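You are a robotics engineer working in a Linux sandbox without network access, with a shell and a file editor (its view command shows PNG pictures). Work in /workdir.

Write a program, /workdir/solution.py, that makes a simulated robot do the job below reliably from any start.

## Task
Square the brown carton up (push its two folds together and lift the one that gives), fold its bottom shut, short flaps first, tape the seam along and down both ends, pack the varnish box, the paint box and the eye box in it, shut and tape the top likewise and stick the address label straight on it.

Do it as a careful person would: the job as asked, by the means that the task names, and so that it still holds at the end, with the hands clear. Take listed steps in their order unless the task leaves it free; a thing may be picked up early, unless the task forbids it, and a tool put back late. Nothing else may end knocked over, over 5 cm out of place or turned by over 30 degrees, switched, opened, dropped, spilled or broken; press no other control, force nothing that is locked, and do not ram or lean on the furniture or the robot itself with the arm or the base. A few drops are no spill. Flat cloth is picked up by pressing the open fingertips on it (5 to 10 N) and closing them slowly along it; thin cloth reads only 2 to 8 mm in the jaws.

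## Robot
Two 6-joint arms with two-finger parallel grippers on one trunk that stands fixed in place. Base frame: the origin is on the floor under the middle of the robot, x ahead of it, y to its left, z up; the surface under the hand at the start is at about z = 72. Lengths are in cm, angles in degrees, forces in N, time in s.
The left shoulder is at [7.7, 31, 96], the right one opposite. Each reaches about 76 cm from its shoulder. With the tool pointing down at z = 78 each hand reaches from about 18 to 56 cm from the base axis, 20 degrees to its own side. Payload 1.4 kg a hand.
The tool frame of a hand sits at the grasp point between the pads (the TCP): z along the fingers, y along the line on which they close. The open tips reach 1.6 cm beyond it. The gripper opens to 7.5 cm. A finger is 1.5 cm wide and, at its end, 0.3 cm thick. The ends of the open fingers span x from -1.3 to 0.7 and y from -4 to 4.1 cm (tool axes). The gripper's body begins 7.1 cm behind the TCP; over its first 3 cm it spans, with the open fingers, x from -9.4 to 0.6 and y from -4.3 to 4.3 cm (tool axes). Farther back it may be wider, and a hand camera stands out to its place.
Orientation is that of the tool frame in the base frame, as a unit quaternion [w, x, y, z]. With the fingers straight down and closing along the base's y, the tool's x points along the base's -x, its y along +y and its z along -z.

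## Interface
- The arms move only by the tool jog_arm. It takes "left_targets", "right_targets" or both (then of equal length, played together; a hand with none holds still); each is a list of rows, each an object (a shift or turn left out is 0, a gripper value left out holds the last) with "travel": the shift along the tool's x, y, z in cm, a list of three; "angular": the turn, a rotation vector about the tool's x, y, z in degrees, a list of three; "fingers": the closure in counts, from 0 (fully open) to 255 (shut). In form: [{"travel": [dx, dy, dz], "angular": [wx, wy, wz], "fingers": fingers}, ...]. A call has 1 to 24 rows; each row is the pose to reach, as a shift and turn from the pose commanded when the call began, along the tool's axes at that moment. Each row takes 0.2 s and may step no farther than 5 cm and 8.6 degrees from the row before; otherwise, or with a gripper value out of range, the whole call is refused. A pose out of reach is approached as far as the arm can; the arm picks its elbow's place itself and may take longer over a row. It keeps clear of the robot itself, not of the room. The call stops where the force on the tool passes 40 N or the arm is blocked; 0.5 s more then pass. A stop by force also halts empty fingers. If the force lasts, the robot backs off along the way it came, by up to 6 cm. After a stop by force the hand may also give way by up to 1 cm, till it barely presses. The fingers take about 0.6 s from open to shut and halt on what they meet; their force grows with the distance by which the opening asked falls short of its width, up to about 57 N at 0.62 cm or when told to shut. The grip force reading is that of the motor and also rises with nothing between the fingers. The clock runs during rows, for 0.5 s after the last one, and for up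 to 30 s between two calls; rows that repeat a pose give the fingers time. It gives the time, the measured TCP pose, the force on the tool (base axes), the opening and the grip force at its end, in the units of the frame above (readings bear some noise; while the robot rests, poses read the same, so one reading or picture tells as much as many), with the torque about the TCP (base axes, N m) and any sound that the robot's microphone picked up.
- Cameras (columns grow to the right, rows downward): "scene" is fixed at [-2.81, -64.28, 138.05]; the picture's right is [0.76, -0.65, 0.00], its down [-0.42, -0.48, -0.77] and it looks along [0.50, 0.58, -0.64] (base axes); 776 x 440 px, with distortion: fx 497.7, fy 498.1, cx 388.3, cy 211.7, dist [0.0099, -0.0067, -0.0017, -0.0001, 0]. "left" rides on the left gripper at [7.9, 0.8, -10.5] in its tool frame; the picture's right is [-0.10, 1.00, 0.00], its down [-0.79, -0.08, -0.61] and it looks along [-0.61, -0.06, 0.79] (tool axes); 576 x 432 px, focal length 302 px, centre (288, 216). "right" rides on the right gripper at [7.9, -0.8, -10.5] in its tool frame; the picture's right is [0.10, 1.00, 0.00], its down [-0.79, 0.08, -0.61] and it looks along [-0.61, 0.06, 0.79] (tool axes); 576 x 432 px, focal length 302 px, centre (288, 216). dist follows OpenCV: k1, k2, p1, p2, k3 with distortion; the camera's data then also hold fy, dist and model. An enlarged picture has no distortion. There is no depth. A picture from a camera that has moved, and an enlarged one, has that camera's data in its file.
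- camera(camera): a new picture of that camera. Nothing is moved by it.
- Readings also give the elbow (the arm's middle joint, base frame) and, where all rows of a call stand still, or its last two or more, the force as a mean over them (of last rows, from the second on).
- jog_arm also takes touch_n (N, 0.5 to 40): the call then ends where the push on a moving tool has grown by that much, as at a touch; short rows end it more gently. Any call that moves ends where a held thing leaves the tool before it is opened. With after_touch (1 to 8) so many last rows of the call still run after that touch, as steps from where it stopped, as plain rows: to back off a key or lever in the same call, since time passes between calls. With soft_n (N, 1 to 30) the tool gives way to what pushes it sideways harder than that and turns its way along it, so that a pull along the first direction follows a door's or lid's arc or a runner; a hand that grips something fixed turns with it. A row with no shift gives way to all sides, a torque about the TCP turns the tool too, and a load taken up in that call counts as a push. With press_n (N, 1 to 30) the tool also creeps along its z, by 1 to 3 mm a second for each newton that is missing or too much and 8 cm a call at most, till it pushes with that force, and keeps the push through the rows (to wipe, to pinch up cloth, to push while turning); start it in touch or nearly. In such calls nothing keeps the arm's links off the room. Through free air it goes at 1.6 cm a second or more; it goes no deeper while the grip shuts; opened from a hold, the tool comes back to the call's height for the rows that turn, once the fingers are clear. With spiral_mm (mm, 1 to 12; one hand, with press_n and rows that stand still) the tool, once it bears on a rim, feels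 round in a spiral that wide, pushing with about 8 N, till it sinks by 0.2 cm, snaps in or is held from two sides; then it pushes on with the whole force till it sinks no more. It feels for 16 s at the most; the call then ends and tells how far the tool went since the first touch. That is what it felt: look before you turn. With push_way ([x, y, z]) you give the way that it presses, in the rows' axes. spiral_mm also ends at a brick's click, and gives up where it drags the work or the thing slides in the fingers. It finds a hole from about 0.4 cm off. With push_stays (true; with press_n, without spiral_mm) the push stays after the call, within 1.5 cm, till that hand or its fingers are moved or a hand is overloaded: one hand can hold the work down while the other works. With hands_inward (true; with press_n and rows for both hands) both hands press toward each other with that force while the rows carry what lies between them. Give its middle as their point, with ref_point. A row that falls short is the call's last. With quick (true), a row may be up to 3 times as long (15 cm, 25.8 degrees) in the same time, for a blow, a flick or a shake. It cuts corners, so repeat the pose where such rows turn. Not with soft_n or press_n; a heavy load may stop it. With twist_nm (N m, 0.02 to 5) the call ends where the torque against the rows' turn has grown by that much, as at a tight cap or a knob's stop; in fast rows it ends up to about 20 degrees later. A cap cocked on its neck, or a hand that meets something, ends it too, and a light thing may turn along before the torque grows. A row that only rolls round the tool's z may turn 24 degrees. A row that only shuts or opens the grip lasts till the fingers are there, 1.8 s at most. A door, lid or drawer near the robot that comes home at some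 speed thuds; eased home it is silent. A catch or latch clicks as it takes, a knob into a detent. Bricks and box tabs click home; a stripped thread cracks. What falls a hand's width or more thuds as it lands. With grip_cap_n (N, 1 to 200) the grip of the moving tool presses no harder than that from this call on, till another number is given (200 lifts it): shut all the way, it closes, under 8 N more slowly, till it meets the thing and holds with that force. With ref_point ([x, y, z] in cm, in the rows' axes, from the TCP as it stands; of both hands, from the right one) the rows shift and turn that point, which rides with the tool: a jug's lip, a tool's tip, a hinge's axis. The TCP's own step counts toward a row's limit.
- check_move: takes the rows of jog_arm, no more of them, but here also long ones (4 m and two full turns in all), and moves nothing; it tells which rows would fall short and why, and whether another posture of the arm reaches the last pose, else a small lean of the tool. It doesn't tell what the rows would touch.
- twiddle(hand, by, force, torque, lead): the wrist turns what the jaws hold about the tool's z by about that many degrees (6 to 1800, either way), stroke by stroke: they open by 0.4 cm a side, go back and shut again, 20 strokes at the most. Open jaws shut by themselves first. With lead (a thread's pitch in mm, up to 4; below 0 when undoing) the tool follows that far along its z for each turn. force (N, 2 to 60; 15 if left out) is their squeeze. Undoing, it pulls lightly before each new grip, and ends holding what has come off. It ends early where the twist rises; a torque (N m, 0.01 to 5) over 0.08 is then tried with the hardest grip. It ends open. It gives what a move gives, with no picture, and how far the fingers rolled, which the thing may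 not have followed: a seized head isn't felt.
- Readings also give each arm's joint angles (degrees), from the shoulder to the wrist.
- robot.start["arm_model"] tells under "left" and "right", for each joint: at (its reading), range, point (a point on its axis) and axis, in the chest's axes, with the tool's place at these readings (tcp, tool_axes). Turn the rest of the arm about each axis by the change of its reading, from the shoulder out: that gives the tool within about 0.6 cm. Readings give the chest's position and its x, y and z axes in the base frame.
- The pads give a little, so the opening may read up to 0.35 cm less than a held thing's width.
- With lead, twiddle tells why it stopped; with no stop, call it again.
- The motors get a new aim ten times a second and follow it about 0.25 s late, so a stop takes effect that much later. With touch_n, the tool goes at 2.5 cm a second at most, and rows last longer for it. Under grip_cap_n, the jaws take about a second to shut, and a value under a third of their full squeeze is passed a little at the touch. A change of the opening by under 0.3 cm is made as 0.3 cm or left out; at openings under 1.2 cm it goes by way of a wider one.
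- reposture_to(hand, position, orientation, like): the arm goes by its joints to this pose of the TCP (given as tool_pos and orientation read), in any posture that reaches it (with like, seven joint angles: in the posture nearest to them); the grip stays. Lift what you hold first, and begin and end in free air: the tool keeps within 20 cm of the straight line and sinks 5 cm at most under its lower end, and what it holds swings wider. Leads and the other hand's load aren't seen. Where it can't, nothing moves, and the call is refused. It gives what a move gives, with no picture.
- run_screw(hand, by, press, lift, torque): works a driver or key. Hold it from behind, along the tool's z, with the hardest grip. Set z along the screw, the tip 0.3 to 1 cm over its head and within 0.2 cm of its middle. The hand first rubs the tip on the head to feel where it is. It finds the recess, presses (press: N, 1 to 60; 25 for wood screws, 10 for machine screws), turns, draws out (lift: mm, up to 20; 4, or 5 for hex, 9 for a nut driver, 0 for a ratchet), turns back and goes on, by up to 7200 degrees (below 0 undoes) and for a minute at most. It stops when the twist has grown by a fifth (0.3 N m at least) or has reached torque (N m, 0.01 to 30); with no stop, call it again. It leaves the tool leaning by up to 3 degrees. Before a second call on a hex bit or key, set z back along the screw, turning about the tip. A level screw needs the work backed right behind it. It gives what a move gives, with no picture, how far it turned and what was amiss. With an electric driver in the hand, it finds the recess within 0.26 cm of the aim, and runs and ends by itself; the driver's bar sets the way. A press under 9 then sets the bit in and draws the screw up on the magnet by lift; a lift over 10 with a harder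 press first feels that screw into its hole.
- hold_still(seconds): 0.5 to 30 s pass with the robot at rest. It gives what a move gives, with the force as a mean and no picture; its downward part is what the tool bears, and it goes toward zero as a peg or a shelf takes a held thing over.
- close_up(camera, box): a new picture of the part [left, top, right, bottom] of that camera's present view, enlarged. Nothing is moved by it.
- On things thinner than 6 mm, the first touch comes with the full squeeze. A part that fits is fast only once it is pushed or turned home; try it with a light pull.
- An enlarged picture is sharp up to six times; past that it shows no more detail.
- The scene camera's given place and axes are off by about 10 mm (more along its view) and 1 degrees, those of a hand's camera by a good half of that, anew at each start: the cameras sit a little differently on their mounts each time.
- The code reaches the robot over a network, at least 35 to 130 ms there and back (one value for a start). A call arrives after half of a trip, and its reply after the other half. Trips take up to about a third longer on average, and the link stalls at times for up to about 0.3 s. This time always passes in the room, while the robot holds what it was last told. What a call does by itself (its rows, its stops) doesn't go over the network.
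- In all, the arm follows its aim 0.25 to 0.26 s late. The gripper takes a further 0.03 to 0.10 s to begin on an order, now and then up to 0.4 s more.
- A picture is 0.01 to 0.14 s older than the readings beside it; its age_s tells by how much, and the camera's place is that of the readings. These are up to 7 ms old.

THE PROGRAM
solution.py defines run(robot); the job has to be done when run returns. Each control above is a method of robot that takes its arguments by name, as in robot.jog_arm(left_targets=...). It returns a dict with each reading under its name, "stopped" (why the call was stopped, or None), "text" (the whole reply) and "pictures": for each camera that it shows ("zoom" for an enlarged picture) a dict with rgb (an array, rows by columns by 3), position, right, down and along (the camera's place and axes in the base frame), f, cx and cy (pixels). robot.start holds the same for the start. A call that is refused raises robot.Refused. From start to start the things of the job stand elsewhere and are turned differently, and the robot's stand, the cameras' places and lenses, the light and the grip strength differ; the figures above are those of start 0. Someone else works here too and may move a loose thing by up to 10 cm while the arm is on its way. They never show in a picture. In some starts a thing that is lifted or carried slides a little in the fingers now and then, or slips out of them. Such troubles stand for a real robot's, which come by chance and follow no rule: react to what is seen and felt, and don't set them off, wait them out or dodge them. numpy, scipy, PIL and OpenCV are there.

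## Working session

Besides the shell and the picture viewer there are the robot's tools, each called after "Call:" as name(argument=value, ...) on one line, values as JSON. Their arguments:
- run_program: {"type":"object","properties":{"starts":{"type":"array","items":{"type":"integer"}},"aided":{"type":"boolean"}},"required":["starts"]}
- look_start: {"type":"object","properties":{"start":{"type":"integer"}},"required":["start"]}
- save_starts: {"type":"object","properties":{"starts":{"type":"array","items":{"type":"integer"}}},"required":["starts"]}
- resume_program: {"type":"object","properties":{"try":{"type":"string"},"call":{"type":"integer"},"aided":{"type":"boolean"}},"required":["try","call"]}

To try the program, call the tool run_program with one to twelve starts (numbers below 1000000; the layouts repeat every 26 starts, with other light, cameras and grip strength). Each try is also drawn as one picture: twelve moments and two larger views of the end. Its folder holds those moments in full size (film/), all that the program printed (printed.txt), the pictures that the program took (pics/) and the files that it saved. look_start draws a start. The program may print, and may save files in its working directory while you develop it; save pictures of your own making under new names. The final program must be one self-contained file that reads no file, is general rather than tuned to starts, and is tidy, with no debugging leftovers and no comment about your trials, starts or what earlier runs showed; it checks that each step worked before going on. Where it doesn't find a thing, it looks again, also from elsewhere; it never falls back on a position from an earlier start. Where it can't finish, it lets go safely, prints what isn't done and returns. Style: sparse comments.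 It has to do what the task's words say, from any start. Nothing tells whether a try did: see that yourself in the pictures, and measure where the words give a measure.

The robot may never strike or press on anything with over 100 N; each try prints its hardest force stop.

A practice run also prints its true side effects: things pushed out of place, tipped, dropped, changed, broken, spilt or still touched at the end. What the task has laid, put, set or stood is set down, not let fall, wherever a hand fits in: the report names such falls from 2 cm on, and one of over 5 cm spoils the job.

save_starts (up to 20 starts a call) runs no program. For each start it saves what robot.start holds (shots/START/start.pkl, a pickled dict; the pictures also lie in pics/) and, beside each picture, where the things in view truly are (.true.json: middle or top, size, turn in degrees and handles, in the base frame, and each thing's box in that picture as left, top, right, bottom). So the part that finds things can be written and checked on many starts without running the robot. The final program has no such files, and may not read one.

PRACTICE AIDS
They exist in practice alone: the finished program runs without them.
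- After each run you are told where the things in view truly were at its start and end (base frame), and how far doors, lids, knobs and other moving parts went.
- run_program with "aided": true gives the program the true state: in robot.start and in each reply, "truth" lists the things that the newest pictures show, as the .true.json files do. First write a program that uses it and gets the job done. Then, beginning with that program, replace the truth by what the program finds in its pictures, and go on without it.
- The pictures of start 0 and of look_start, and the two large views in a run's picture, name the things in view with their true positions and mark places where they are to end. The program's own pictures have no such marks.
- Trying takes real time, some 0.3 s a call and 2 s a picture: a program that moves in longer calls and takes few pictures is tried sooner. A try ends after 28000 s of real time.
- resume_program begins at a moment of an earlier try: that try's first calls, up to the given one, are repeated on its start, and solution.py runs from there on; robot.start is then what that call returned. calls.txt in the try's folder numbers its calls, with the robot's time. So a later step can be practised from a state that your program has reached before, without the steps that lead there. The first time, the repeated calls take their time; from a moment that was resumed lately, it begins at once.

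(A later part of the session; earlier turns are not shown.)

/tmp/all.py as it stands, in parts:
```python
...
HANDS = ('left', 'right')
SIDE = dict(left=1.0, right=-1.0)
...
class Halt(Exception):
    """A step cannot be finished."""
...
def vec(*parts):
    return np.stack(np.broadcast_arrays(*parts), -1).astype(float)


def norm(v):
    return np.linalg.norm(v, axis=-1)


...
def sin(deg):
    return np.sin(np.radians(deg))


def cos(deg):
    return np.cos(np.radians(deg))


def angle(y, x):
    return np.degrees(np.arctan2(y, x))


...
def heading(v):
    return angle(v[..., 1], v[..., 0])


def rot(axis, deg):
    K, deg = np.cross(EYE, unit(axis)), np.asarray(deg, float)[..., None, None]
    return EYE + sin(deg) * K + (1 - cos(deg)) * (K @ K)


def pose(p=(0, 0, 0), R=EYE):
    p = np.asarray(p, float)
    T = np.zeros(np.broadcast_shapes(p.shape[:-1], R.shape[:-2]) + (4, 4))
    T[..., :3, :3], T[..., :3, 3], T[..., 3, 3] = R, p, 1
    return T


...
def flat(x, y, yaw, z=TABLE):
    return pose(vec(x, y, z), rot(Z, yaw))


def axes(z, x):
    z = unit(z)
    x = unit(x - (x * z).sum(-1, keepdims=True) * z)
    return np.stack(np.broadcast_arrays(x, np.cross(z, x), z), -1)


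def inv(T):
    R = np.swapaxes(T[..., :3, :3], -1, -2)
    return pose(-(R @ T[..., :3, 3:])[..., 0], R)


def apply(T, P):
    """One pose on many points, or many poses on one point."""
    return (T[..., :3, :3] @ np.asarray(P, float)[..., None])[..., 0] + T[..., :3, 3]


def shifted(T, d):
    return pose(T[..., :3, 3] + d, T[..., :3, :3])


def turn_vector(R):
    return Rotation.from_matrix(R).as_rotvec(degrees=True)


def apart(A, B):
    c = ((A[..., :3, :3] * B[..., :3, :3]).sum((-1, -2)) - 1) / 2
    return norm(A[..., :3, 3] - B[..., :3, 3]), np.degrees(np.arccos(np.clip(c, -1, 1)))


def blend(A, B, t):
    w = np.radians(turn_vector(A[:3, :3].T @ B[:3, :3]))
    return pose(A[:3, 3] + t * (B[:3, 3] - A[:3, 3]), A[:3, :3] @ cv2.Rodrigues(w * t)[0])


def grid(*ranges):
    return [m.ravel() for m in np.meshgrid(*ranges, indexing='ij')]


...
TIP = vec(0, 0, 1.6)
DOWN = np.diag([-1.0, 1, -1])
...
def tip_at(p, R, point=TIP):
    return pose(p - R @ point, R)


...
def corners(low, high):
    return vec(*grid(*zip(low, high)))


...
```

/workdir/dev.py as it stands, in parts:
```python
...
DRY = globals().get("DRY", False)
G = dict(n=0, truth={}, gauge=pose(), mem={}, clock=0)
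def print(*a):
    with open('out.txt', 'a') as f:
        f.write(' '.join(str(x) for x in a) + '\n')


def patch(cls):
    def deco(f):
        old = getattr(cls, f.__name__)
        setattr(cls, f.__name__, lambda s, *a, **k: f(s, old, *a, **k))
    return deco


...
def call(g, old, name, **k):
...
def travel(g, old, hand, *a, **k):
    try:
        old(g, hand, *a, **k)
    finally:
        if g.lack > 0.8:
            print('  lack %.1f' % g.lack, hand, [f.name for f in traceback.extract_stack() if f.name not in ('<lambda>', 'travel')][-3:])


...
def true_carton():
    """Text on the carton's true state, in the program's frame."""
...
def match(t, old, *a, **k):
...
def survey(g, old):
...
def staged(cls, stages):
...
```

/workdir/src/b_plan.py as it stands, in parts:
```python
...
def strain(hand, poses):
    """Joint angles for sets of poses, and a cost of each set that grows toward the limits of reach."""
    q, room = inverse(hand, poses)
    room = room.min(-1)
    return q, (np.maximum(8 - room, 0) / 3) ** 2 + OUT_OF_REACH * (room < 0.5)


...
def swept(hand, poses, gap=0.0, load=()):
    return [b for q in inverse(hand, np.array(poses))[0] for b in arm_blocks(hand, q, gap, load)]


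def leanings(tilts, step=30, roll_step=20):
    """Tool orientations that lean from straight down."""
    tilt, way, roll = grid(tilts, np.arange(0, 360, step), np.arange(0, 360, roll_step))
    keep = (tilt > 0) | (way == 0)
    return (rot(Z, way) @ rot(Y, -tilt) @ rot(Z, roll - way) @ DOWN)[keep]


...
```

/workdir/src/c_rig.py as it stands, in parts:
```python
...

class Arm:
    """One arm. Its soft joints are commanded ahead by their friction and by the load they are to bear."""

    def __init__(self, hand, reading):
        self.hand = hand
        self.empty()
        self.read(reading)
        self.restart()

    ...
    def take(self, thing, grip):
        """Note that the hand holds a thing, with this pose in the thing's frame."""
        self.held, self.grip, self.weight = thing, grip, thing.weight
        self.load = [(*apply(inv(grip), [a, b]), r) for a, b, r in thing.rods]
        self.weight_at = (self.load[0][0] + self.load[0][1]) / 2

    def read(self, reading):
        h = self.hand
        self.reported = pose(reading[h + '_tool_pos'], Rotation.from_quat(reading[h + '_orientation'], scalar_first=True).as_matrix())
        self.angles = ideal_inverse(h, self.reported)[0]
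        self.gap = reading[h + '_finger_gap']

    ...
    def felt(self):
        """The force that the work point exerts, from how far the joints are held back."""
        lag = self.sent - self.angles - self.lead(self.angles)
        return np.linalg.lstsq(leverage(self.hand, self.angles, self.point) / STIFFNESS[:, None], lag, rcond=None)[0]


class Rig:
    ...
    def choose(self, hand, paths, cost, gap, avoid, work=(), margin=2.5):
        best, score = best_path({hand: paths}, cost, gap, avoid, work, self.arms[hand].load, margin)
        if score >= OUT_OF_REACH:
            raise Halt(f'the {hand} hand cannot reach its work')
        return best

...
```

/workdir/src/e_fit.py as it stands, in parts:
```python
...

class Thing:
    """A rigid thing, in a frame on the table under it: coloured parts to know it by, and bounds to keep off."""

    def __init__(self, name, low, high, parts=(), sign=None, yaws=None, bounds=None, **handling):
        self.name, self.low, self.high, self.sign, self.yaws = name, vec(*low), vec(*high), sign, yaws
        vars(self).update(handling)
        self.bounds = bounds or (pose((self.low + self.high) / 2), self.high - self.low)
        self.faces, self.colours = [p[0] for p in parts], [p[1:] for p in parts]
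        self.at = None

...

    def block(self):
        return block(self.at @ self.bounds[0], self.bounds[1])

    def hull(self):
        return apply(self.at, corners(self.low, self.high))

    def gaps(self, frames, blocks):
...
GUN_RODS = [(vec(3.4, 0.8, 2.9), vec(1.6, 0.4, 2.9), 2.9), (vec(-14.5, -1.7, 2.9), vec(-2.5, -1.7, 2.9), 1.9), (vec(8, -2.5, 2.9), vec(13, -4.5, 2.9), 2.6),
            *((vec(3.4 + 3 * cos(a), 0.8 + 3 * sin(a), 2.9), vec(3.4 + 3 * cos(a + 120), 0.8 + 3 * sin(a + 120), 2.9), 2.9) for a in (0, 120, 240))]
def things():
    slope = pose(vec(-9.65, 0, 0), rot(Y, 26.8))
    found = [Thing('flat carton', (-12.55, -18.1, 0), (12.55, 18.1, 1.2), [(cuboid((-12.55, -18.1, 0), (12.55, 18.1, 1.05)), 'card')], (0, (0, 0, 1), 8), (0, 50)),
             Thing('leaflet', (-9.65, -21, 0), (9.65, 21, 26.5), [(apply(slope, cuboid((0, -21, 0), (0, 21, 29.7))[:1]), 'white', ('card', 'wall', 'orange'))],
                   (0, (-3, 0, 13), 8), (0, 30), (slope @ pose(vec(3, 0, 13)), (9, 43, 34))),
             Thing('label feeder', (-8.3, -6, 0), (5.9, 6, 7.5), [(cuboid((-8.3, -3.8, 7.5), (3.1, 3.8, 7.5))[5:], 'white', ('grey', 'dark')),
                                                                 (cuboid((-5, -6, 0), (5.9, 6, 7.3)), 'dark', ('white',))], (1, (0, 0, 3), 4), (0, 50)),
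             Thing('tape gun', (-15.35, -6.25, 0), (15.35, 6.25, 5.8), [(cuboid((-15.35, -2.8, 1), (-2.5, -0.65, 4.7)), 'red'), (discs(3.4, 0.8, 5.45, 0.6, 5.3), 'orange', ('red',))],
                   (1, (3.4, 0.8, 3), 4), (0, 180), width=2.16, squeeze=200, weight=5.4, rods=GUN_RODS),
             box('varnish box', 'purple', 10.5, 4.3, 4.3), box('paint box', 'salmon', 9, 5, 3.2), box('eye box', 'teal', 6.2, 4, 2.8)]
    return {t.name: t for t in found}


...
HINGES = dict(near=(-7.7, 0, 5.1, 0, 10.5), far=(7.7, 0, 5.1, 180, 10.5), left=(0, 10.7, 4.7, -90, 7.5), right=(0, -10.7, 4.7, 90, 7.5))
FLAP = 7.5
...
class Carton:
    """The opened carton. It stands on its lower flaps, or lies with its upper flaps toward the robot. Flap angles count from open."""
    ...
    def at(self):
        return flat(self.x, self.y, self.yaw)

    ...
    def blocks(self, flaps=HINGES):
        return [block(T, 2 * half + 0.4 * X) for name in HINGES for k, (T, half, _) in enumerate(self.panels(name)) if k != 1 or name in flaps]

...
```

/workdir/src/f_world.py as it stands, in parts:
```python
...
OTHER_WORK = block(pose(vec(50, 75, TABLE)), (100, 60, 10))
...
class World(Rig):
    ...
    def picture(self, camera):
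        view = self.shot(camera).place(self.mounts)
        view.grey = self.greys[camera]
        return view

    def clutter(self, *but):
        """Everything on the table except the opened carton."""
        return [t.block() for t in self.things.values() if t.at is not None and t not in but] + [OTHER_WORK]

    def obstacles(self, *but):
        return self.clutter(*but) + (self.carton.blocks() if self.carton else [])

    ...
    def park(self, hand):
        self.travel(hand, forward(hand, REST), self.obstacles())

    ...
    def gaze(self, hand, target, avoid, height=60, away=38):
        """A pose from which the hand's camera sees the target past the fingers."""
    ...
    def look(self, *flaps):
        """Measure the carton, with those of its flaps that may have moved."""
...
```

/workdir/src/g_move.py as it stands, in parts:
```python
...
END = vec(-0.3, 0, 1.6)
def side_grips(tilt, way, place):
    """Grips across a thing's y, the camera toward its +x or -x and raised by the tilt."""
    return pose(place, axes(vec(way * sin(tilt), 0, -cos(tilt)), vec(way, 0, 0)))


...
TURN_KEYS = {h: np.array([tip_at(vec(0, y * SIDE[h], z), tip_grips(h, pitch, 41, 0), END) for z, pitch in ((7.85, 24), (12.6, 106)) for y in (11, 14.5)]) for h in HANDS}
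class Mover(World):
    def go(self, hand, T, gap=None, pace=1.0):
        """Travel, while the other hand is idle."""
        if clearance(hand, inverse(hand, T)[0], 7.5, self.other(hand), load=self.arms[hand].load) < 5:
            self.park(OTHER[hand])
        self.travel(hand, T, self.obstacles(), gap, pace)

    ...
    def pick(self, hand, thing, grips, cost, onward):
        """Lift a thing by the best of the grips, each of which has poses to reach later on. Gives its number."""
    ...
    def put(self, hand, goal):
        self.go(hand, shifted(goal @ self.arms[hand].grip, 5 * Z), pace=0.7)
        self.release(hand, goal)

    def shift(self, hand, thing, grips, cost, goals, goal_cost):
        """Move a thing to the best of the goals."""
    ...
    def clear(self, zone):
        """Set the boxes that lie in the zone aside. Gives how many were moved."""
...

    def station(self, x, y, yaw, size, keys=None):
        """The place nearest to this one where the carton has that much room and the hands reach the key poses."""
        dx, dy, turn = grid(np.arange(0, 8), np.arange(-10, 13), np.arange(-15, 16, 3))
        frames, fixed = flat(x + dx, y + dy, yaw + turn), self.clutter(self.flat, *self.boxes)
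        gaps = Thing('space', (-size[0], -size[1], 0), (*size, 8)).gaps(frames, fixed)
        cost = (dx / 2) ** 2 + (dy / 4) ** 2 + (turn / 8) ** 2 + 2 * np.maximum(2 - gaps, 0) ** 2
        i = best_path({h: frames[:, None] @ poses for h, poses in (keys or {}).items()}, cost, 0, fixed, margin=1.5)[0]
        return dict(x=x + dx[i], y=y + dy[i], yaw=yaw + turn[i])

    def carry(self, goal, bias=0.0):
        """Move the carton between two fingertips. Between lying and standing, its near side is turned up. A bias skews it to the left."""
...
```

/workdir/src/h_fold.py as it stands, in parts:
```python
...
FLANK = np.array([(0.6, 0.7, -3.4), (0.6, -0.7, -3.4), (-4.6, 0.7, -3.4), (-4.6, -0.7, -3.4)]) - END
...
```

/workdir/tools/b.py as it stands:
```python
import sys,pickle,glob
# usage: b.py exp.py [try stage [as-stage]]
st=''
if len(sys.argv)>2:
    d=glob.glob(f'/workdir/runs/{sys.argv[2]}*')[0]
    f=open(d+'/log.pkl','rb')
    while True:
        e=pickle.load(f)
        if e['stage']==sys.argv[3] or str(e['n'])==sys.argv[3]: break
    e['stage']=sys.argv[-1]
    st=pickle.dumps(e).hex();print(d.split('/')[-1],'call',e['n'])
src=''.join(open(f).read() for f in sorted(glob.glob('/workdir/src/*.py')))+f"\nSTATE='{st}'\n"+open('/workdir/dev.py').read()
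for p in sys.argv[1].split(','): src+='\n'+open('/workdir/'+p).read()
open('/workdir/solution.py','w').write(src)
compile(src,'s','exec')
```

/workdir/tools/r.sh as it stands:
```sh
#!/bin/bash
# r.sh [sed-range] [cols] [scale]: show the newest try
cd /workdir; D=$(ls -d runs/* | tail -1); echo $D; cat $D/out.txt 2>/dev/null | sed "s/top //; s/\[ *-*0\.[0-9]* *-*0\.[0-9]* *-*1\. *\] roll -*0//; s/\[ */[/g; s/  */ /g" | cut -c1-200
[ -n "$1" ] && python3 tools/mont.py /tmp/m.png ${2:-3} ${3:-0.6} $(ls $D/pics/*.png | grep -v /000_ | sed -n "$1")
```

View /workdir/start0/pics/000_scene.png

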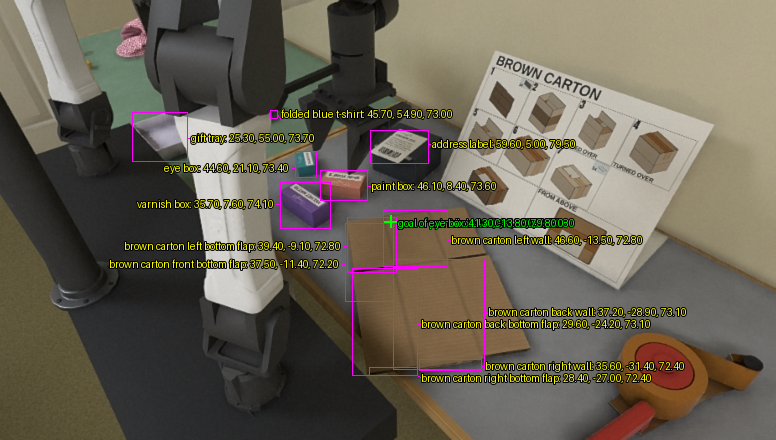

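```bash
cd /workdir && ls runs/052_start30 runs/052_start30/pics runs/061_start39 runs/061_start39/film; cat runs/052_start30/out.txt | cut -c1-260; cat shots/0/pics/*scene.true.json | head -c 5000
```

```text
runs/052_start30:
calls.txt
film
film.png
log.pkl
out.txt
pics
printed.txt
solution.py

runs/052_start30/pics:
254_zoom.json
254_zoom.png
255_scene.json
255_scene.png
266_scene.json
266_scene.png
269_right.json
269_right.png
284_scene.json
284_scene.png
287_scene.json
287_scene.png
290_scene.json
290_scene.png
293_scene.json
293_scene.png
295_scene.json
295_scene.png
300_scene.json
300_scene.png
301_scene.json
301_scene.png
302_zoom.json
302_zoom.png
306_scene.json
306_scene.png
312_scene.json
312_scene.png
313_scene.json
313_scene.png
314_zoom.json
314_zoom.png
318_scene.json
318_scene.png
322_scene.json
322_scene.png
323_left.json
323_left.png
325_scene.json
325_scene.png
326_left.json
326_left.png
328_scene.json
328_scene.png
329_left.json
329_left.png
331_scene.json
331_scene.png
332_left.json
332_left.png
333_scene.json
333_scene.png
334_zoom.json
334_zoom.png

runs/061_start39:
calls.txt
film
film.png
log.pkl
out.txt
pics
printed.txt
solution.py

runs/061_start39/film:
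00_0s.png
01_27s.png
02_54s.png
03_82s.png
04_118s.png
05_143s.png
06_179s.png
07_216s.png
08_254s.png
09_306s.png
10_366s.png
11_410s.png
211 free C [41.8 -6.9 84.6] hd -11 top [-0. -0. -1.] roll -0 th 87.8 Bb=38 Bf=47 Bl=93 Br=88
carry left 0.0007861317662504323 [-0.12 -0.71 -0.69] [-0.99  0.05  0.12]
carry right 0.12021870267992306 [ 0.71  0.6  -0.37] [-0.7   0.64 -0.32]
221 moved C [ 40.  -14.6  84.6] hd 36 top [-0. -0. -1.] roll -0 th 87.4 Bb=38 Bf=47 Bl=93 Br=88
gun 1.271459341063689 30.0 -7.5 [ 6.  6. 46. 46. 59. 28. 28. 46.]
hold 0.0 45 0 90 [ 0.41 -0.58 -0.71] [-0.41  0.58 -0.71]
237 start C [ 40.2 -14.9  84.6] hd 36 top [-0. -0. -1.] roll -0 th 87.5 Bb=89 Bf=90 Bl=93 Br=91
     roller [  2.1 -16.1  13.2] phi 93 w [-0.99 -0.   -0.1 ] felt [ 0.5 -0.  -0.7] [ -0.7  -1.3 -15.9] []
240 press C [ 40.2 -15.   84.6] hd 36 top [-0. -0. -1.] roll -0 th 87.5 Bb=89 Bf=90 Bl=93 Br=91
     roller [  0.2 -12.6  12.7] phi 94 w [-1.   -0.02 -0.02] felt [ 0.3  4.8 -1.6] [ -0.8  -1.4 -15.9] []
243 up C [ 40.2 -15.   84.6] hd 36 top [-0. -0. -1.] roll -0 th 87.5 Bb=89 Bf=90 Bl=93 Br=91
     roller [  0.  -12.5  16.4] phi 94 w [-1.    0.01 -0.01] felt [-0.3  4.7  0.1] [ -0.7  -1.4 -16. ] []
246 corner C [ 40.2 -15.   84.6] hd 36 top [-0. -0. -1.] roll -0 th 87.5 Bb=89 Bf=90 Bl=93 Br=91
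     roller [ -0.2 -11.6  19. ] phi 95 w [-1. -0. -0.] felt [ 0.4  0.5 -0.6] [ -0.7  -1.2 -15.9] []
248 over C [ 40.2 -15.   84.6] hd 36 top [-0. -0. -1.] roll -0 th 87.5 Bb=89 Bf=90 Bl=93 Br=91
     roller [ 0.4 -9.1 19.3] phi 96 w [-1.    0.02 -0.01] felt [ 0.   0.2 -1.6] [ -0.6  -1.3 -15.9] []
253 top C [ 40.2 -15.   84.6] hd 36 top [-0. -0. -1.] roll -0 th 87.5 Bb=90 Bf=90 Bl=94 Br=91
     roller [ 0.8 -1.2 19.1] phi 95 w [-1.    0.02 -0.02] felt [-0.1  1.  -8. ] [ -0.6  -1.1 -15.8] []
steady 2.9172067295212747 5.6 1 [-0.16 -0.89 -0.44] [-0.9   0.31 -0.31]
259 steady C [ 40.1 -15.   84.6] hd 36 top [-0. -0. -1.] roll -0 th 87.5 Bb=90 Bf=90 Bl=94 Br=91
     roller [ 0.8 -1.2 19.1] phi 95 w [-1.    0.01 -0.02] felt [-0.   1.  -8.1] [ -1.6  -3.5 -15.6] []
265 end C [ 40.1 -15.   84.6] hd 36 top [-0. -0. -1.] roll -0 th 87.5 Bb=90 Bf=90 Bl=94 Br=91
     roller [-0.3 16.7 12.6] phi 60 w [-1.   -0.    0.05] felt [ 0.3 -0.3 -1.3] [ -1.3  -2.5 -16.1] []
271 round C [ 40.1 -15.   84.6] hd 36 top [ 0.  0. -1.] roll -0 th 87.5 Bb=90 Bf=90 Bl=94 Br=91
     roller [-0.4 14.3 14.8] phi 51 w [-1.    0.07  0.  ] felt [ 0.7 -0.3 -0.7] [ -1.3  -2.5 -16.1] []
275 down C [ 40.2 -15.   84.6] hd 37 top [-0. -0. -1.] roll 0 th 87.5 Bb=90 Bf=90 Bl=93 Br=91
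     roller [-0.5 12.1 10.1] phi 47 w [-1.   0.1  0. ] felt [ 0.6 -4.9 -3.3] [ -1.3  -2.4 -16.2] []
278 cut C [ 40.3 -15.   84.6] hd 37 top [ 0.  0. -1.] roll 0 th 87.5 Bb=90 Bf=90 Bl=93 Br=91
     roller [ 2.  13.8 11.3] phi 65 w [-1.    0.07 -0.05] felt [ 0.4 -4.9 -5. ] [ -1.3  -2.3 -16.2] []
281 away C [ 40.2 -15.   84.6] hd 37 top [-0.  0. -1.] roll 0 th 87.5 Bb=90 Bf=90 Bl=93 Br=91
     roller [-0.1 18.6  9.1] phi 67 w [-1.    0.04  0.  ] felt [ 0.1  0.  -0.7] [ -1.3  -2.6 -16.2] []
284 away C [ 40.2 -15.   84.6] hd 37 top [-0.  0. -1.] roll 0 th 87.5 Bb=90 Bf=90 Bl=93 Br=91
     roller [ 0.6 21.9 22.1] phi 75 w [-1.    0.04 -0.02] felt [ 0.1  0.1 -1.1] [ -1.3  -2.6 -16.2] []
{"time_s": 0.0, "things": [{"name": "brown carton", "centre": [45.1, -16.1, 72.2], "size": [21.0, 10.1, 0.4], "yaw": -122.0, "tilt": 0, "foot_top_z": [72.0, 72.3]}, {"name": "varnish box", "centre": [35.7, 7.6, 74.1], "size": [10.5, 4.3, 4.3], "yaw": 95.0, "tilt": 0, "foot_top_z": [72.0, 76.3], "box": [280, 182, 330, 228]}, {"name": "brown carton inside", "top": [41.3, -13.8, 79.8], "size": [19.8, 13.8], "yaw": -122.0}, {"name": "paint box", "centre": [46.1, 8.4, 73.6], "size": [9.0, 5.0, 3.2], "yaw": 126.0, "tilt": 0, "foot_top_z": [72.0, 75.2], "box": [320, 170, 367, 200]}, {"name": "eye box", "centre": [44.6, 21.1, 73.4], "size": [6.2, 4.0, 2.8], "yaw": 63.0, "tilt": 0, "foot_top_z": [72.0, 74.8], "box": [295, 151, 316, 177]}, {"name": "address label", "centre": [59.6, 5.0, 79.5], "size": [7.6, 11.4, 0.0], "yaw": -77.0, "tilt": 0, "foot_top_z": [79.4, 79.6], "box": [370, 130, 428, 163]}, {"name": "brown carton back bottom flap", "centre": [29.6, -24.2, 73.1], "handles": [[25.3, -25.6, 73.1]], "moves": "turns", "axis": [-0.52, -0.85, 0.0], "pivot": [32.9, -26.2, 73.1], "now": 0.0, "shut_open":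 [90.0, 0.0], "box": [352, 268, 417, 375]}, {"name": "brown carton front bottom flap", "centre": [37.5, -11.4, 72.2], "handles": [[36.7, -7.0, 72.2]], "moves": "turns", "axis": [0.52, 0.85, 0.0], "pivot": [40.7, -13.4, 72.2], "now": 0.0, "shut_open": [90.0, 0.0], "box": [345, 223, 393, 301]}, {"name": "brown carton left bottom flap", "centre": [39.4, -9.1, 72.8], "handles": [[35.6, -9.6, 72.9]], "moves": "turns", "axis": [-0.52, -0.85, 0.03], "pivot": [42.7, -11.1, 72.8], "now": 0.0, "shut_open": [90.0, 0.0], "box": [347, 217, 396, 272]}, {"name": "gift tray", "centre": [25.3, 55.0, 73.7], "size": [17.0, 11.0, 3.5], "yaw": -90.0, "tilt": 0, "foot_top_z": [72.0, 75.5], "box": [132, 112, 187, 161]}, {"name": "brown carton right bottom flap", "centre": [28.4, -27.0, 72.4], "handles": [[27.1, -23.4, 72.4]], "moves": "turns", "axis": [0.52, 0.85, -0.03], "pivot": [31.7, -29.0, 72.4], "now": -0.0, "shut_open": [90.0, 0.0], "box": [369, 367, 417, 375]}, {"name": "brown carton back wall", "centre": [37.2, -28.9, 73.1], "moves": "turns", "axis": [-0.85, 0.52, 0.0], "pivot": [31.7, -37.8, 72.9], "now": 178.0, "shut_open": [90.0, 0.0], "box": [393, 259, 484, 369]}, {"name": "brown carton left wall", "centre": [46.6, -13.5, 72.8], "moves": "turns", "axis": [-0.85, 0.52, 0.0], "pivot": [42.7, -19.9, 72.9], "now": 2.0, "shut_open": [90.0, 0.0], "box": [383, 210, 447, 266]}, {"name": "brown carton right wall", "centre": [35.6, -31.4, 72.4], "moves": "turns", "axis": [-0.85, 0.52, 0.0], "pivot": [39.6, -25.0, 72.3], "now": 2.0, "shut_open": [90.0, 0.0], "box": [419, 359, 481, 370]}, {"name": "folded yellow t-shirt", "centre": [46.5, 54.5, 75.0], "size": [16.3, 17.8, 2.0], "yaw": -89.0, "tilt": 0, "foot_top_z": [73.8, 76.2]}, {"name": "folded blue t-shirt", "centre": [45.7, 54.9, 73.0],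 "size": [16.3, 17.8, 2.0], "yaw": -91.0, "tilt": 0, "foot_top_z": [71.8, 74.2], "box": [270, 110, 277, 118]}]}
```

```bash
cd /workdir && python3 tools/mont.py /tmp/m.png 3 0.7 runs/052_start30/pics/{302_zoom,314_zoom,334_zoom,323_left,329_left,332_left}.png; cat tools/mont.py; ls runs/052_start30/film; cat runs/052_start30/printed.txt | head -20
```

```text
import sys
from PIL import Image, ImageDraw
# usage: mont.py out cols scale files...
out,cols,sc=sys.argv[1],int(sys.argv[2]),float(sys.argv[3]); fs=sys.argv[4:]
ims=[Image.open(f).convert('RGB') for f in fs]
ims=[i.resize((int(i.width*sc),int(i.height*sc)),Image.LANCZOS) for i in ims]
w=max(i.width for i in ims);h=max(i.height for i in ims)
W=Image.new('RGB',(w*cols,h*((len(ims)+cols-1)//cols)))
for k,i in enumerate(ims):
    d=ImageDraw.Draw(i); d.rectangle([0,0,110,12],fill=(0,0,0)); d.text((2,0),fs[k].split('/')[-1][:-4],fill=(255,255,0))
    W.paste(i,((k%cols)*w,(k//cols)*h))
W.save(out)
00_246s.png
01_261s.png
02_285s.png
03_308s.png
04_314s.png
05_318s.png
06_324s.png
07_343s.png
08_348s.png
09_356s.png
10_360s.png
11_361s.png
```

View /tmp/m.png

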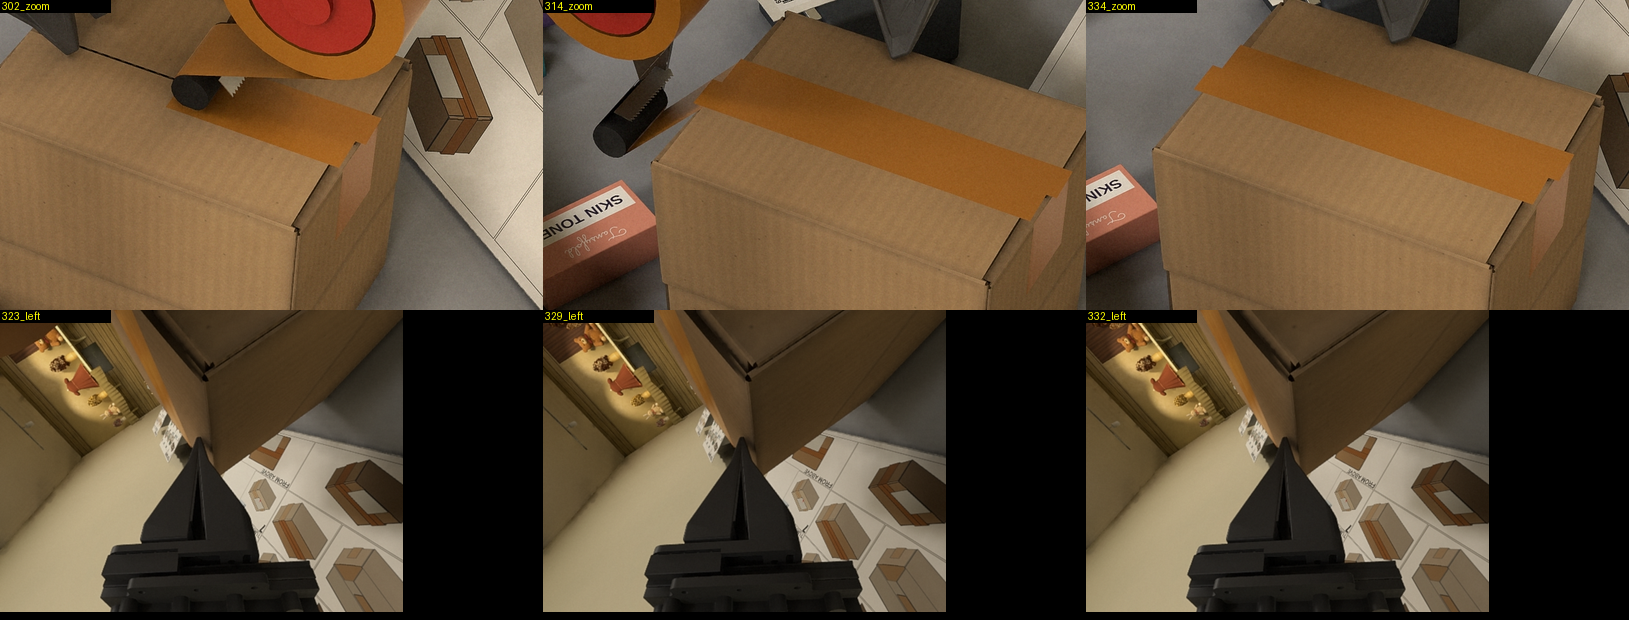

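```bash
cd /workdir && python3 - <<'E'
import re
p='src/e_fit.py';s=open(p).read()
s=s.replace("""        self.bounds = bounds or (pose((self.low + self.high) / 2), self.high - self.low)
""","""        self.bounds = bounds or [bound(low, high)]
""")
s=s.replace("""    def block(self):
        return block(self.at @ self.bounds[0], self.bounds[1])

    def hull(self):
        return apply(self.at, corners(self.low, self.high))
""","""    def blocks(self):
        return [block(self.at @ T, size) for T, size in self.bounds]
""")
s=s.replace("""class Thing:
""","""def bound(low, high):
    return pose((vec(*low) + high) / 2), vec(*high) - low


class Thing:
""")
s=s.replace("(slope @ pose(vec(3, 0, 13)), (9, 43, 34))),","[(slope @ pose(vec(3, 0, 13)), (9, 43, 34))]),")
s=s.replace("(1, (3.4, 0.8, 3), 4), (0, 180), width=2.16, squeeze=200, weight=5.4, rods=GUN_RODS),",
 "(1, (3.4, 0.8, 3), 4), (0, 180), [bound((-15.35, -3, 0), (-2, -0.5, 4.8)), bound((-2, -4.7, 0), (8.9, 6.25, 5.8)), bound((8, -6.25, 0), (15.35, -1, 5.8))],\n                   width=2.16, squeeze=200, weight=5.4, rods=GUN_RODS),")
open(p,'w').write(s)
p='src/f_world.py';s=open(p).read()
s=s.replace("return [t.block() for t in self.things.values() if t.at is not None and t not in but] + [OTHER_WORK]","return [b for t in self.things.values() if t.at is not None and t not in but for b in t.blocks()] + [OTHER_WORK]")
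open(p,'w').write(s)
p='src/g_move.py';s=open(p).read()
s=s.replace("def station(self, x, y, yaw, size, keys=None):","def station(self, x, y, yaw, size, keys, load=()):")
s=s.replace("for h, poses in (keys or {}).items()}, cost, 0, fixed, margin=1.5)[0]","for h, poses in keys.items()}, cost, 0, fixed, load=load, margin=1.5)[0]")
open(p,'w').write(s)
p='src/c_rig.py';s=open(p).read()
s=s.replace("""        self.load = [(*apply(inv(grip), [a, b]), r) for a, b, r in thing.rods]
""","""        self.load = carried(thing.rods, grip)
""")
s=s.replace("""class Arm:""","""def carried(rods, grip):
    return [(*apply(inv(grip), [a, b]), r) for a, b, r in rods]


class Arm:""")
open(p,'w').write(s)
E
grep -n "hull()\|\.block()" src/*.py dev.py
cat > src/i_tape.py <<'E'


# ------------------------------------------------------------------ taping

ROLLER = vec(14.1, -5, 2.9)
LEG = 6.0  # how far down an end wall the roller goes


def upright(y, z, slope):
    """The gun in the frame of the carton's rim: its roller's middle at (y, z), its handle rising ahead at the slope."""
    return tip_at(vec(0, y, z), axes(-X, vec(0, -cos(slope), -sin(slope))), ROLLER)


def handle_grips(tilt, way, along):
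    return side_grips(tilt, way, vec(along, -1.7, 2.5))


STROKE = np.array([upright(*p) for p in ((-15, -LEG, 95), (-12, 1.5, 95), (-2, 1.3, 90), (4, 1.3, 70), (9, 1.3, 50), (12.5, 1, 44), (12, -LEG, 44), (13, -LEG, 64), (16, 0, 64))])
USUAL_GRIP = handle_grips(32, 1, -7.5)


class Taper(Folder):
    def stroke_grips(self):
        tilt, along = grid(np.arange(15, 31, 2.5), np.arange(-9, -5.9))
        return handle_grips(tilt, 1, along), ((tilt - 24) / 8) ** 2 + ((along + 6.5) / 2) ** 2

    def move_gun(self, goals, goal_cost):
        tilt, way, along = grid(np.arange(-30, 31, 10), (-1, 1), (-9, -7))
        usable = (way > 0) | (tilt < 5)
        self.shift('right', self.gun, handle_grips(tilt, way, along)[usable], ((tilt / 30) ** 2 + (along / 7) ** 2)[usable], goals, goal_cost)

    def ready_gun(self):
        """Lay the gun where it can be taken with the grip for taping, if it does not lie so."""
        grips, cost = self.stroke_grips()
        strained = lambda frames: (strain('right', (frames[:, None] @ grips)[:, :, None])[1] + cost).min(1)
        for _ in range(3):
            if strained(self.gun.at[None])[0] < 5:
                return
            goals = flat(*grid(np.arange(self.edge + 12, 56, 2), np.arange(-62, -45, 2), np.arange(0, 91, 6)))
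            d, a = apart(goals, self.gun.at)
            self.move_gun(goals, (d / 10) ** 2 + (a / 40) ** 2 + 4 * strained(goals))

    def sense_grip(self):
        """See how the gun has turned and slid in the fingers."""
        arm, gun = self.right, self.gun
        arm.load = []
        frames = lambda P: arm.at @ pose(vec(P[:, 0], 0, P[:, 1]), rot(Y, P[:, 2])) @ inv(arm.grip)
        found = gun.match([self.picture(c) for c in ('right', 'scene')], frames, (0, 0, 0), (0.6, 0.6, 6), 0.4)
        arm.take(gun, inv(gun.at) @ arm.at if found else arm.grip)
        arm.point, gun.at = apply(inv(arm.grip), ROLLER), None

    def hold_shut(self):
        """Press both long flaps down with the left fingers, near the left end."""
        c = self.carton
        lean, way, roll = grid(np.arange(20, 61, 5), np.arange(-10, 11, 10), (90, 270))
        Rs = rot(Z, way) @ rot(X, -lean) @ DOWN @ rot(Z, roll)
        between = FLAP * (sin(c.near) - sin(c.far)) / 2
        paths = np.stack([c.rim @ tip_at(vec(x, 6.5, z), Rs) for x, z in ((between, 9), (between, 4.5), (0, 0.4))], 1)
        above, on, down = paths[self.choose('left', paths, ((lean - 45) / 10) ** 2 + (way / 8) ** 2, 7.5, self.clutter(), c.blocks(()))]
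        self.left.point = TIP
        self.go('left', above, 7.5)
        self.line({'left': on}, {'left': -3 * Z}, step=0.8)
        self.line({'left': down}, {'left': -12 * Z}, step=0.8, rest=2)
        self.line({'left': down}, {'left': -7 * Z}, gaps={'left': 3.2}, rest=3, grip_cap_n=200)
        self.line({'left': down}, {'left': -15 * Z}, rest=1)
        self.carton = replace(c, near=90, far=90, left=90, right=90)

    def plan_steadying(self, avoid):
        """Poses above and on the far flap, beside the tape's lane."""
        Rs = leanings(np.arange(16, 73, 8), 20, 30)
        i, y = grid(np.arange(len(Rs)), (-5, -2, 1, 4))
        paths = np.stack([tip_at(apply(self.carton.rim, vec(5.6, y, z)), Rs[i], END) for z in (4, 0.3)], 1)
        heel = (FLANK @ np.swapaxes(Rs, 1, 2))[..., 2].min(1)
        cost = (3 * np.maximum(1 - heel, 0)) ** 2 + 2 * Rs[:, 2, 2] + 2
        return paths[self.choose('left', paths, cost[i] + (y / 6) ** 2, 0, self.clutter() + avoid, self.carton.blocks(), 1.5)]

    def stroke(self):
        """Roll the tape up the right end, along the seam and down the left end, and cut it there."""
        arm, rim = self.right, self.carton.rim
        Q, trim = rim[:3, :3], np.zeros(3)

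        def roll(y, z, slope, along=0.0, up=0.0, free=(1, 1, 1), step=0.6, rest=0):
            if not self.line({'right': shifted(rim @ upright(y, z, slope) @ arm.grip, Q @ trim)}, {'right': Q @ vec(0, along, up)}, step, 4, rest):
                raise Halt('the tape gun was stopped')
            trim[:] += 0.7 * vec(*free) * (vec(0, y, z) - apply(inv(rim), arm.tip))

        on_wall, on_top = (1, 0, 1), (1, 1, 0)
        above, down = self.plan_steadying(swept('right', rim @ STROKE[2:] @ arm.grip, arm.gap, arm.load))
        roll(-13.5, -LEG, 95, rest=1)
        roll(-12.2, -LEG, 95, 5.5, free=on_wall, rest=1)
        for z in (-LEG, -3.3, -0.8):
            roll(-12.2, z, 95, 5.5, 0.5, on_wall)
        roll(-12.2, 0, 95, 1, free=X)
        roll(-11.8, 1.8, 95, 0.5, free=on_wall)
        roll(-9.6, 1.8, 95, 0.5, -1, on_top)
        for y in (-9.2, -7, -4.5, -2):
            roll(y, 1.5, 95, 0.8, -8, on_top)
        self.line({'left': shifted(self.left.aim, Q @ vec(0, 2, 3))}, step=1.2)
        self.left.point = END
        self.travel('left', above, self.obstacles(), 0)
        self.line({'left': down}, {'left': -15 * Z}, step=1)
        for y, slope in ((0.5, 86), (3, 77), (5.2, 68), (7, 62), (8.3, 60), (9.2, 60)):
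            roll(y, 1.5, slope, 0.8, -8, on_top)
        roll(9.2, 1.5, 60, 0, -1, on_top)
        roll(10.5, 2, 44)
        roll(12.8, 1.2, 44)
        roll(12.6, -1, 44, rest=1)
        for z in (-1, -3.5, -LEG):
            roll(12.2, z, 44, -5.5, -0.5 * (z < -1), on_wall)
        roll(12.4, -LEG + 0.5, 64, -4, free=on_wall)
        roll(16, -LEG + 1, 64)
        roll(17, 3, 64, step=1.5)
        self.line({'left': above}, step=1.2)

    def lay_tape(self):
        self.ready_gun()
        grips, cost = self.stroke_grips()
        self.park('left')
        i = self.pick('right', self.gun, grips, cost, self.carton.rim @ STROKE @ grips[:, None])
        stand = shifted(self.right.aim, -6 * Z) @ inv(grips[i])
        self.sense_grip()
        self.travel('right', self.carton.rim @ upright(-17, 1 - LEG, 95) @ self.right.grip, self.obstacles(), pace=0.6)
        self.sense_grip()
        self.hold_shut()
        self.stroke()
        self.park('left')
        self.put('right', stand)

    def move_to(self, place, zone=()):
        """Bring the carton to one of its places, and clear the way for that."""
        if norm(vec(*apart(self.carton.at, flat(**place))) / (3, 7)) > 1:
            self.clear([block(blend(self.carton.at, flat(**place), t), (20, 34, 20)) for t in (0, 0.5, 1)] + list(zone))
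            self.carry(replace(self.carton, **place))
            self.look(*HINGES)

    def tape(self):
        rim = inv(self.carton.at) @ self.carton.rim
        keys, load = rim @ STROKE @ USUAL_GRIP, carried(GUN_RODS, USUAL_GRIP)
        place = self.station(max(39, self.edge + 10), -17, 40, (9, 14), dict(right=keys), load)
        self.move_to(place, swept('right', flat(**place) @ keys, 2, load))
        self.lay_tape()
E
cat > exp/j3.py <<'E'
Job = Taper
def true_gun(G0):
    from scipy.optimize import least_squares
    t = G.get('now', {}).get('red tape gun')
    if t is None or DRY:
        return None
    G0 = inv(G['gauge']) @ G0
    d = np.array(t['handles'][0]) - t['centre']
    def miss(w):
        R = Rotation.from_rotvec(w, degrees=True).as_matrix() @ G0[:3, :3]
        return [*(R @ vec(-9.33, -1.72, 0) - d) / 0.08, (np.degrees(np.arccos(R[2, 2])) - t['tilt']) / 0.5, sin(heading(R[:, 0]) - t['yaw']) * norm(R[:2, 0]) * 100, *(w / 4)]
    return G['gauge'] @ pose(t['centre'], Rotation.from_rotvec(least_squares(miss, np.zeros(3)).x, degrees=True).as_matrix() @ G0[:3, :3]) @ pose(-2.9 * Z)
@patch(Taper)
def sense_grip(g, old):
    before = g.right.grip
    if DRY:
        g.gun.at = g.right.at @ inv(before)
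    old(g)
    E = g.right.at @ inv(g.right.grip); T = true_gun(E)
    D = inv(before) @ g.right.grip
    print('  grip change', D[:3, 3], turn_vector(D[:3, :3]), 'roller err (gun axes)', None if T is None else apply(inv(T) @ E, ROLLER) - ROLLER)
@patch(Rig)
def line(g, old, goals, *a, **k):
    r = old(g, goals, *a, **k)
    if G.get('trace') and not DRY:
        g.call('camera', camera='scene')
        C = inv(g.carton.rim); Q = C[:3, :3]
        T = true_gun(g.right.at @ inv(g.right.grip))
        M, txt = true_carton()
        print(G['n'], *[f"{h[0]} {apply(C, g.arms[h].tip).round(1)} F{(Q @ g.arms[h].felt()).round(0)}" for h in goals],
              '' if T is None else f'true {apply(C @ T, ROLLER).round(1)} phi {angle(-(Q @ T[:3, 0])[2], -(Q @ T[:3, 0])[1]):.0f}', '' if txt == G.get('txt') else txt.replace('up -1.00', ''))
        G['txt'] = txt
    return r
@patch(Taper)
def hold_shut(g, old):
    G['trace'] = 1
    old(g)
@patch(Taper)
def stroke(g, old):
    old(g)
    G['trace'] = 0
def ends(g):
    for h in HANDS:
        p = apply(g.carton.rim, vec(0, 10.7 * SIDE[h], -2))
        g.go(h, g.gaze(h, p, g.obstacles(), 45, 30), 0)
        g.picture(h)
    g.look()
def fake(g):
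    g.survey()
    g.fold_place = g.station(max(37, g.edge + 8.5), -14, 3, (15, 16), TURN_KEYS)
    g.flat.at = None
    g.carton = Carton(**g.fold_place, near=38, far=43, left=86, right=86, lower=LOWER)
LOWER = 0
run = staged(Job, [('fake', fake), ('tape', lambda g: g.tape()), ('ends', ends)])
E
python3 tools/b.py exp/j3.py && time python3 tools/dry.py all
```

```text
--- 0 calls 80 rows 687 pics 16 cpu 2
--- 1 calls 92 rows 753 pics 18 cpu 3
  score 20 ['left'] ['stroke', 'plan_steadying'] 25 [-0.9 -1.4] z [-0.17 -0.94 -0.31] x [-0.12  0.33 -0.94]
--- 2 calls 78 rows 685 pics 16 cpu 2
  score 32 ['left', 'right'] ['fake', 'station'] 3 5 [1.8 1.8 4.9 4.9] [1.8 1.8 5.4 5.4] z [ 0.62 -0.72 -0.31] x [-0.4   0.04 -0.91]
--- 3 calls 79 rows 683 pics 16 cpu 2
--- 4 calls 81 rows 714 pics 16 cpu 2
--- 5 calls 100 rows 830 pics 20 cpu 3
  score 13 ['left'] ['f', 'pick'] 44 [1.6 0.6 4.1 2.2] z [-0.08 -0.49 -0.87] x [ 0.14  0.86 -0.5 ]
--- 6 calls 90 rows 765 pics 18 cpu 3
  score 42 ['left'] ['f', 'pick'] 14 [-1.5 -1.9  3.   0.4] z [ 0.  0. -1.] x [-0.99 -0.16  0.  ]
--- 7 calls 89 rows 757 pics 18 cpu 3
  score 8 ['left'] ['f', 'pick'] 39 [2.9 2.1 5.4 5.4] z [ 0.01 -0.5  -0.87] x [-0.02  0.87 -0.5 ]
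--- 8 calls 92 rows 782 pics 18 cpu 3
--- 9 calls 79 rows 685 pics 16 cpu 2
--- 10 calls 80 rows 691 pics 16 cpu 2
--- 11 calls 104 rows 867 pics 20 cpu 3
  score 19 ['left'] ['f', 'pick'] 27 [ 0.6 -0.5  2.5  1.8] z [ 0.03 -0.17 -0.98] x [-0.15  0.97 -0.17]
--- 12 calls 90 rows 764 pics 18 cpu 2
  score 32 ['left'] ['f', 'pick'] 7 [-0.9 -1.3  2.2  1.6] z [ 0.  0. -1.] x [-0.9  -0.44  0.  ]
--- 13 calls 80 rows 690 pics 16 cpu 2
--- 14 calls 81 rows 703 pics 16 cpu 2
--- 15 calls 91 rows 766 pics 18 cpu 2
  score 6 ['left'] ['f', 'pick'] 42 [3.5 2.7 5.4 3.4] z [ 0.01 -0.5  -0.87] x [-0.02  0.87 -0.5 ]
--- 16 calls 79 rows 694 pics 16 cpu 2
--- 17 calls 32 rows 255 pics 7 cpu 2
  score 18 ['left'] ['f', 'pick'] 20 [ 1.3 -0.1  3.2  1.6] z [ 0.33 -0.38 -0.87] x [-0.57  0.65 -0.5 ]
  score 10 ['left'] ['f', 'pick'] 38 [3.5 1.7 5.1 3. ] z [ 0.33 -0.38 -0.87] x [-0.57  0.65 -0.5 ]
  score 278 ['right'] ['f', 'pick'] -17 [2.6 1.2 4.7 4. ] z [ 0.14  0.1  -0.98] x [0.79 0.59 0.17]
HALT Halt('the right hand cannot reach its work') [('tape', 1570), ('lay_tape', 1545), ('ready_gun', 1470), ('move_gun', 1459), ('shift', 1131), ('pick', 1091), ('choose', 447)]
--- 18 calls 81 rows 709 pics 16 cpu 2
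--- 19 calls 79 rows 696 pics 16 cpu 2
--- 20 calls 79 rows 683 pics 16 cpu 2
--- 21 calls 79 rows 681 pics 16 cpu 2
--- 22 calls 78 rows 675 pics 16 cpu 2
--- 23 calls 77 rows 664 pics 16 cpu 2
--- 24 calls 79 rows 684 pics 16 cpu 2
--- 25 calls 101 rows 840 pics 20 cpu 3
  score 17 ['left'] ['f', 'pick'] 23 [ 0.4 -0.4  3.7  0.2] z [-0.15 -0.09 -0.98] x [-0.84 -0.52  0.17]
  score 8 ['left'] ['f', 'pick'] 29 [4.5 2.9 5.4 3.7] z [ 0.23 -0.44 -0.87] x [-0.41  0.76 -0.5 ]
real	0m35.191s
user	1m5.378s
sys	0m1.814s
```

```bash
cd /workdir && python3 tools/b.py exp/j3.py 061_start39 end tape
```

```text
061_start39 call 226
```

Call:
resume_program(try="061_start39", call=226, aided=true)

```text
start 39: the program ran to its end; ended at 617 s after 112 calls; force stops 0; side effects: none; picture: runs/062_start39/film.png
truly, at the start (base frame, cm): varnish box middle [31.8, 23.4, 74.1], turned -7.0 degrees; brown carton inside top [31.9, -6.5, 79.8], turned -80.0 degrees; paint box middle [39.4, 12.9, 73.6], turned 85.0 degrees; eye box middle [43.6, 26.8, 73.4], turned -158.0 degrees; address label middle [57.8, 16.0, 79.5], turned -79.0 degrees; brown carton left bottom flap middle [27.4, -4.2, 72.8], turned to 0.0 degrees (shut 90.0, open 0.0); brown carton left wall middle [35.8, -2.8, 72.8], turned to 2.0 degrees (shut 90.0, open 0.0); brown carton front bottom flap middle [27.5, -7.2, 72.2], turned to 0.0 degrees (shut 90.0, open 0.0); brown carton left top flap middle [44.2, -1.3, 72.8], turned to 0.0 degrees (shut 90.0, open 0.0); brown carton back bottom flap middle [30.0, -22.0, 73.1], turned to 0.0 degrees (shut 90.0, open 0.0); brown carton back wall middle [38.8, -20.5, 73.1], turned to 178.0 degrees (shut 90.0, open 0.0); brown carton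 front top flap middle [45.1, -4.2, 72.2], turned to 0.0 degrees (shut 90.0, open 0.0); brown carton right bottom flap middle [30.9, -24.9, 72.4], turned to -0.0 degrees (shut 90.0, open 0.0); brown carton right wall middle [39.3, -23.5, 72.4], turned to 2.0 degrees (shut 90.0, open 0.0); brown carton back top flap middle [47.6, -19.0, 73.1], turned to 0.0 degrees (shut 90.0, open 0.0); brown carton right top flap middle [47.7, -22.1, 72.4], turned to -0.0 degrees (shut 90.0, open 0.0)
truly, at the end (base frame, cm): brown carton middle [32.1, -23.5, 84.6], turned -50.0 degrees; varnish box middle [31.8, 23.4, 74.1], turned -7.0 degrees; paint box middle [34.6, 35.0, 73.6], turned 89.0 degrees; eye box middle [43.6, 26.8, 73.4], turned -158.0 degrees; address label middle [57.8, 16.0, 79.5], turned -79.0 degrees; brown carton front bottom flap middle [33.9, -22.0, 92.7], turned to 38.7 degrees (shut 90.0, open 0.0); brown carton right bottom flap middle [42.4, -23.9, 89.6], turned to 86.5 degrees (shut 90.0, open 0.0); brown carton back bottom flap middle [41.9, -15.4, 92.5], turned to 43.1 degrees (shut 90.0, open 0.0); brown carton left bottom flap middle [33.6, -13.3, 89.6], turned to 86.1 degrees (shut 90.0, open 0.0); brown carton right wall middle [44.8, -26.8, 84.6], turned to 89.7 degrees (shut 90.0, open 0.0); brown carton back wall middle [43.9, -13.7, 84.6], turned to 90.3 degrees (shut 90.0, open 0.0); brown carton left wall middle [31.2, -10.4, 84.6], turned to 89.7 degrees (shut 90.0, open 0.0); brown carton front top flap middle [32.1, -23.5, 75.8], turned to 1.0 degrees (shut 90.0, open 0.0); brown carton right top flap middle [44.8, -26.8, 76.2], turned to -0.0 degrees (shut 90.0, open 0.0); brown carton back top flap middle [43.9, -13.8, 75.8], turned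 to 1.3 degrees (shut 90.0, open 0.0); brown carton left top flap middle [31.2, -10.5, 76.2], turned to 1.2 degrees (shut 90.0, open 0.0)
truly, parts that move: brown carton left bottom flap turns from 90 (shut) to 0 (open) degrees: 0 at the start, 0 to 110.6 on the way, 86.1 at the end; brown carton left wall turns from 90 (shut) to 0 (open) degrees: 2 at the start, 2 to 135 on the way, 89.7 at the end; brown carton front bottom flap turns from 90 (shut) to 0 (open) degrees: 0 at the start, -0.8 to 89.7 on the way, 38.7 at the end; brown carton left top flap turns from 90 (shut) to 0 (open) degrees: 0 at the start, 0 to 4.7 on the way, 1.2 at the end; brown carton back bottom flap turns from 90 (shut) to 0 (open) degrees: 0 at the start, -0.1 to 90.3 on the way, 43.1 at the end; brown carton back wall turns from 90 (shut) to 0 (open) degrees: 178 at the start, 45 to 178 on the way, 90.3 at the end; brown carton front top flap turns from 90 (shut) to 0 (open) degrees: 0 at the start, -2 to 1.4 on the way, 1 at the end; brown carton right bottom flap turns from 90 (shut) to 0 (open) degrees: -0 at the start, -0 to 107.6 on the way, 86.5 at the end
```

```bash
cd /workdir && tools/r.sh
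```

```text
runs/062_start39
== tape call 226 t 409.5
226 > carry (39.0 -18.0) yaw 40.0 skew -0.1 n42 f44 l85 r100
241 SEEN (39.0 -18.0) yaw 40.6 skew -0.6 n42 f43 l83 r86 like 0.88 1s | TRUE (39.0 -18.1 z84.6) yaw 40.5 skew -0.3 up -1.00 Bb=43 Bf=39 Bl=86 Br=86
241 > pick right tape gun
244 seen tape gun True [177.75 0.69] err 0.2 -0.3 yaw -0.1
249 > release right [54.2 -54. ]
254 > pick right tape gun
258 seen tape gun False [123.13 0.59] 
258 seen tape gun False [123.8 0.58] 
258 > search tape gun
262 seen tape gun False [19.2 0.92] 
265 seen tape gun False [125.07 0.66] 
268 seen tape gun True [221.59 0.67] err -0.0 -0.2 yaw 0.7
272 seen tape gun False [127.28 0.6 ] 
272 seen tape gun False [127.34 0.6 ] 
272 > search tape gun
276 seen tape gun False [22.02 0.93] 
279 seen tape gun False [107.3 0.71] 
282 seen tape gun True [233.77 0.66] err -0.1 -0.1 yaw 0.6
286 seen tape gun False [125.64 0.6 ] 
286 seen tape gun False [126.18 0.6 ] 
286 > search tape gun
290 seen tape gun False [21.19 0.93] 
293 seen tape gun False [128.21 0.68] 
296 seen tape gun True [230.88 0.66] err -0.1 -0.1 yaw 0.8
300 seen tape gun False [130.92 0.6 ] 
300 seen tape gun False [130.37 0.6 ] 
300 > search tape gun
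304 seen tape gun False [23.42 0.89] 
307 seen tape gun False [107.41 0.71] 
310 seen tape gun True [230.1 0.67] err -0.0 -0.2 yaw 0.8
314 seen tape gun False [124.62 0.6 ] 
314 seen tape gun False [124.55 0.6 ] 
314 > search tape gun
318 seen tape gun False [21.03 0.91] 
321 seen tape gun False [127.75 0.67] 
324 seen tape gun True [231.65 0.65] err -0.1 -0.1 yaw 0.6
328 seen tape gun False [126.87 0.6 ] 
328 seen tape gun False [87.24 0.6 ] 
328 > search tape gun
332 seen tape gun False [21.33 0.91] 
335 seen tape gun False [105.87 0.71] 
338 seen tape gun True [231.45 0.65] err -0.1 -0.1 yaw 0.6
HALT Halt('the tape gun cannot be picked up') [('tape', 1570), ('lay_tape', 1548), ('pick', 1108)]
```

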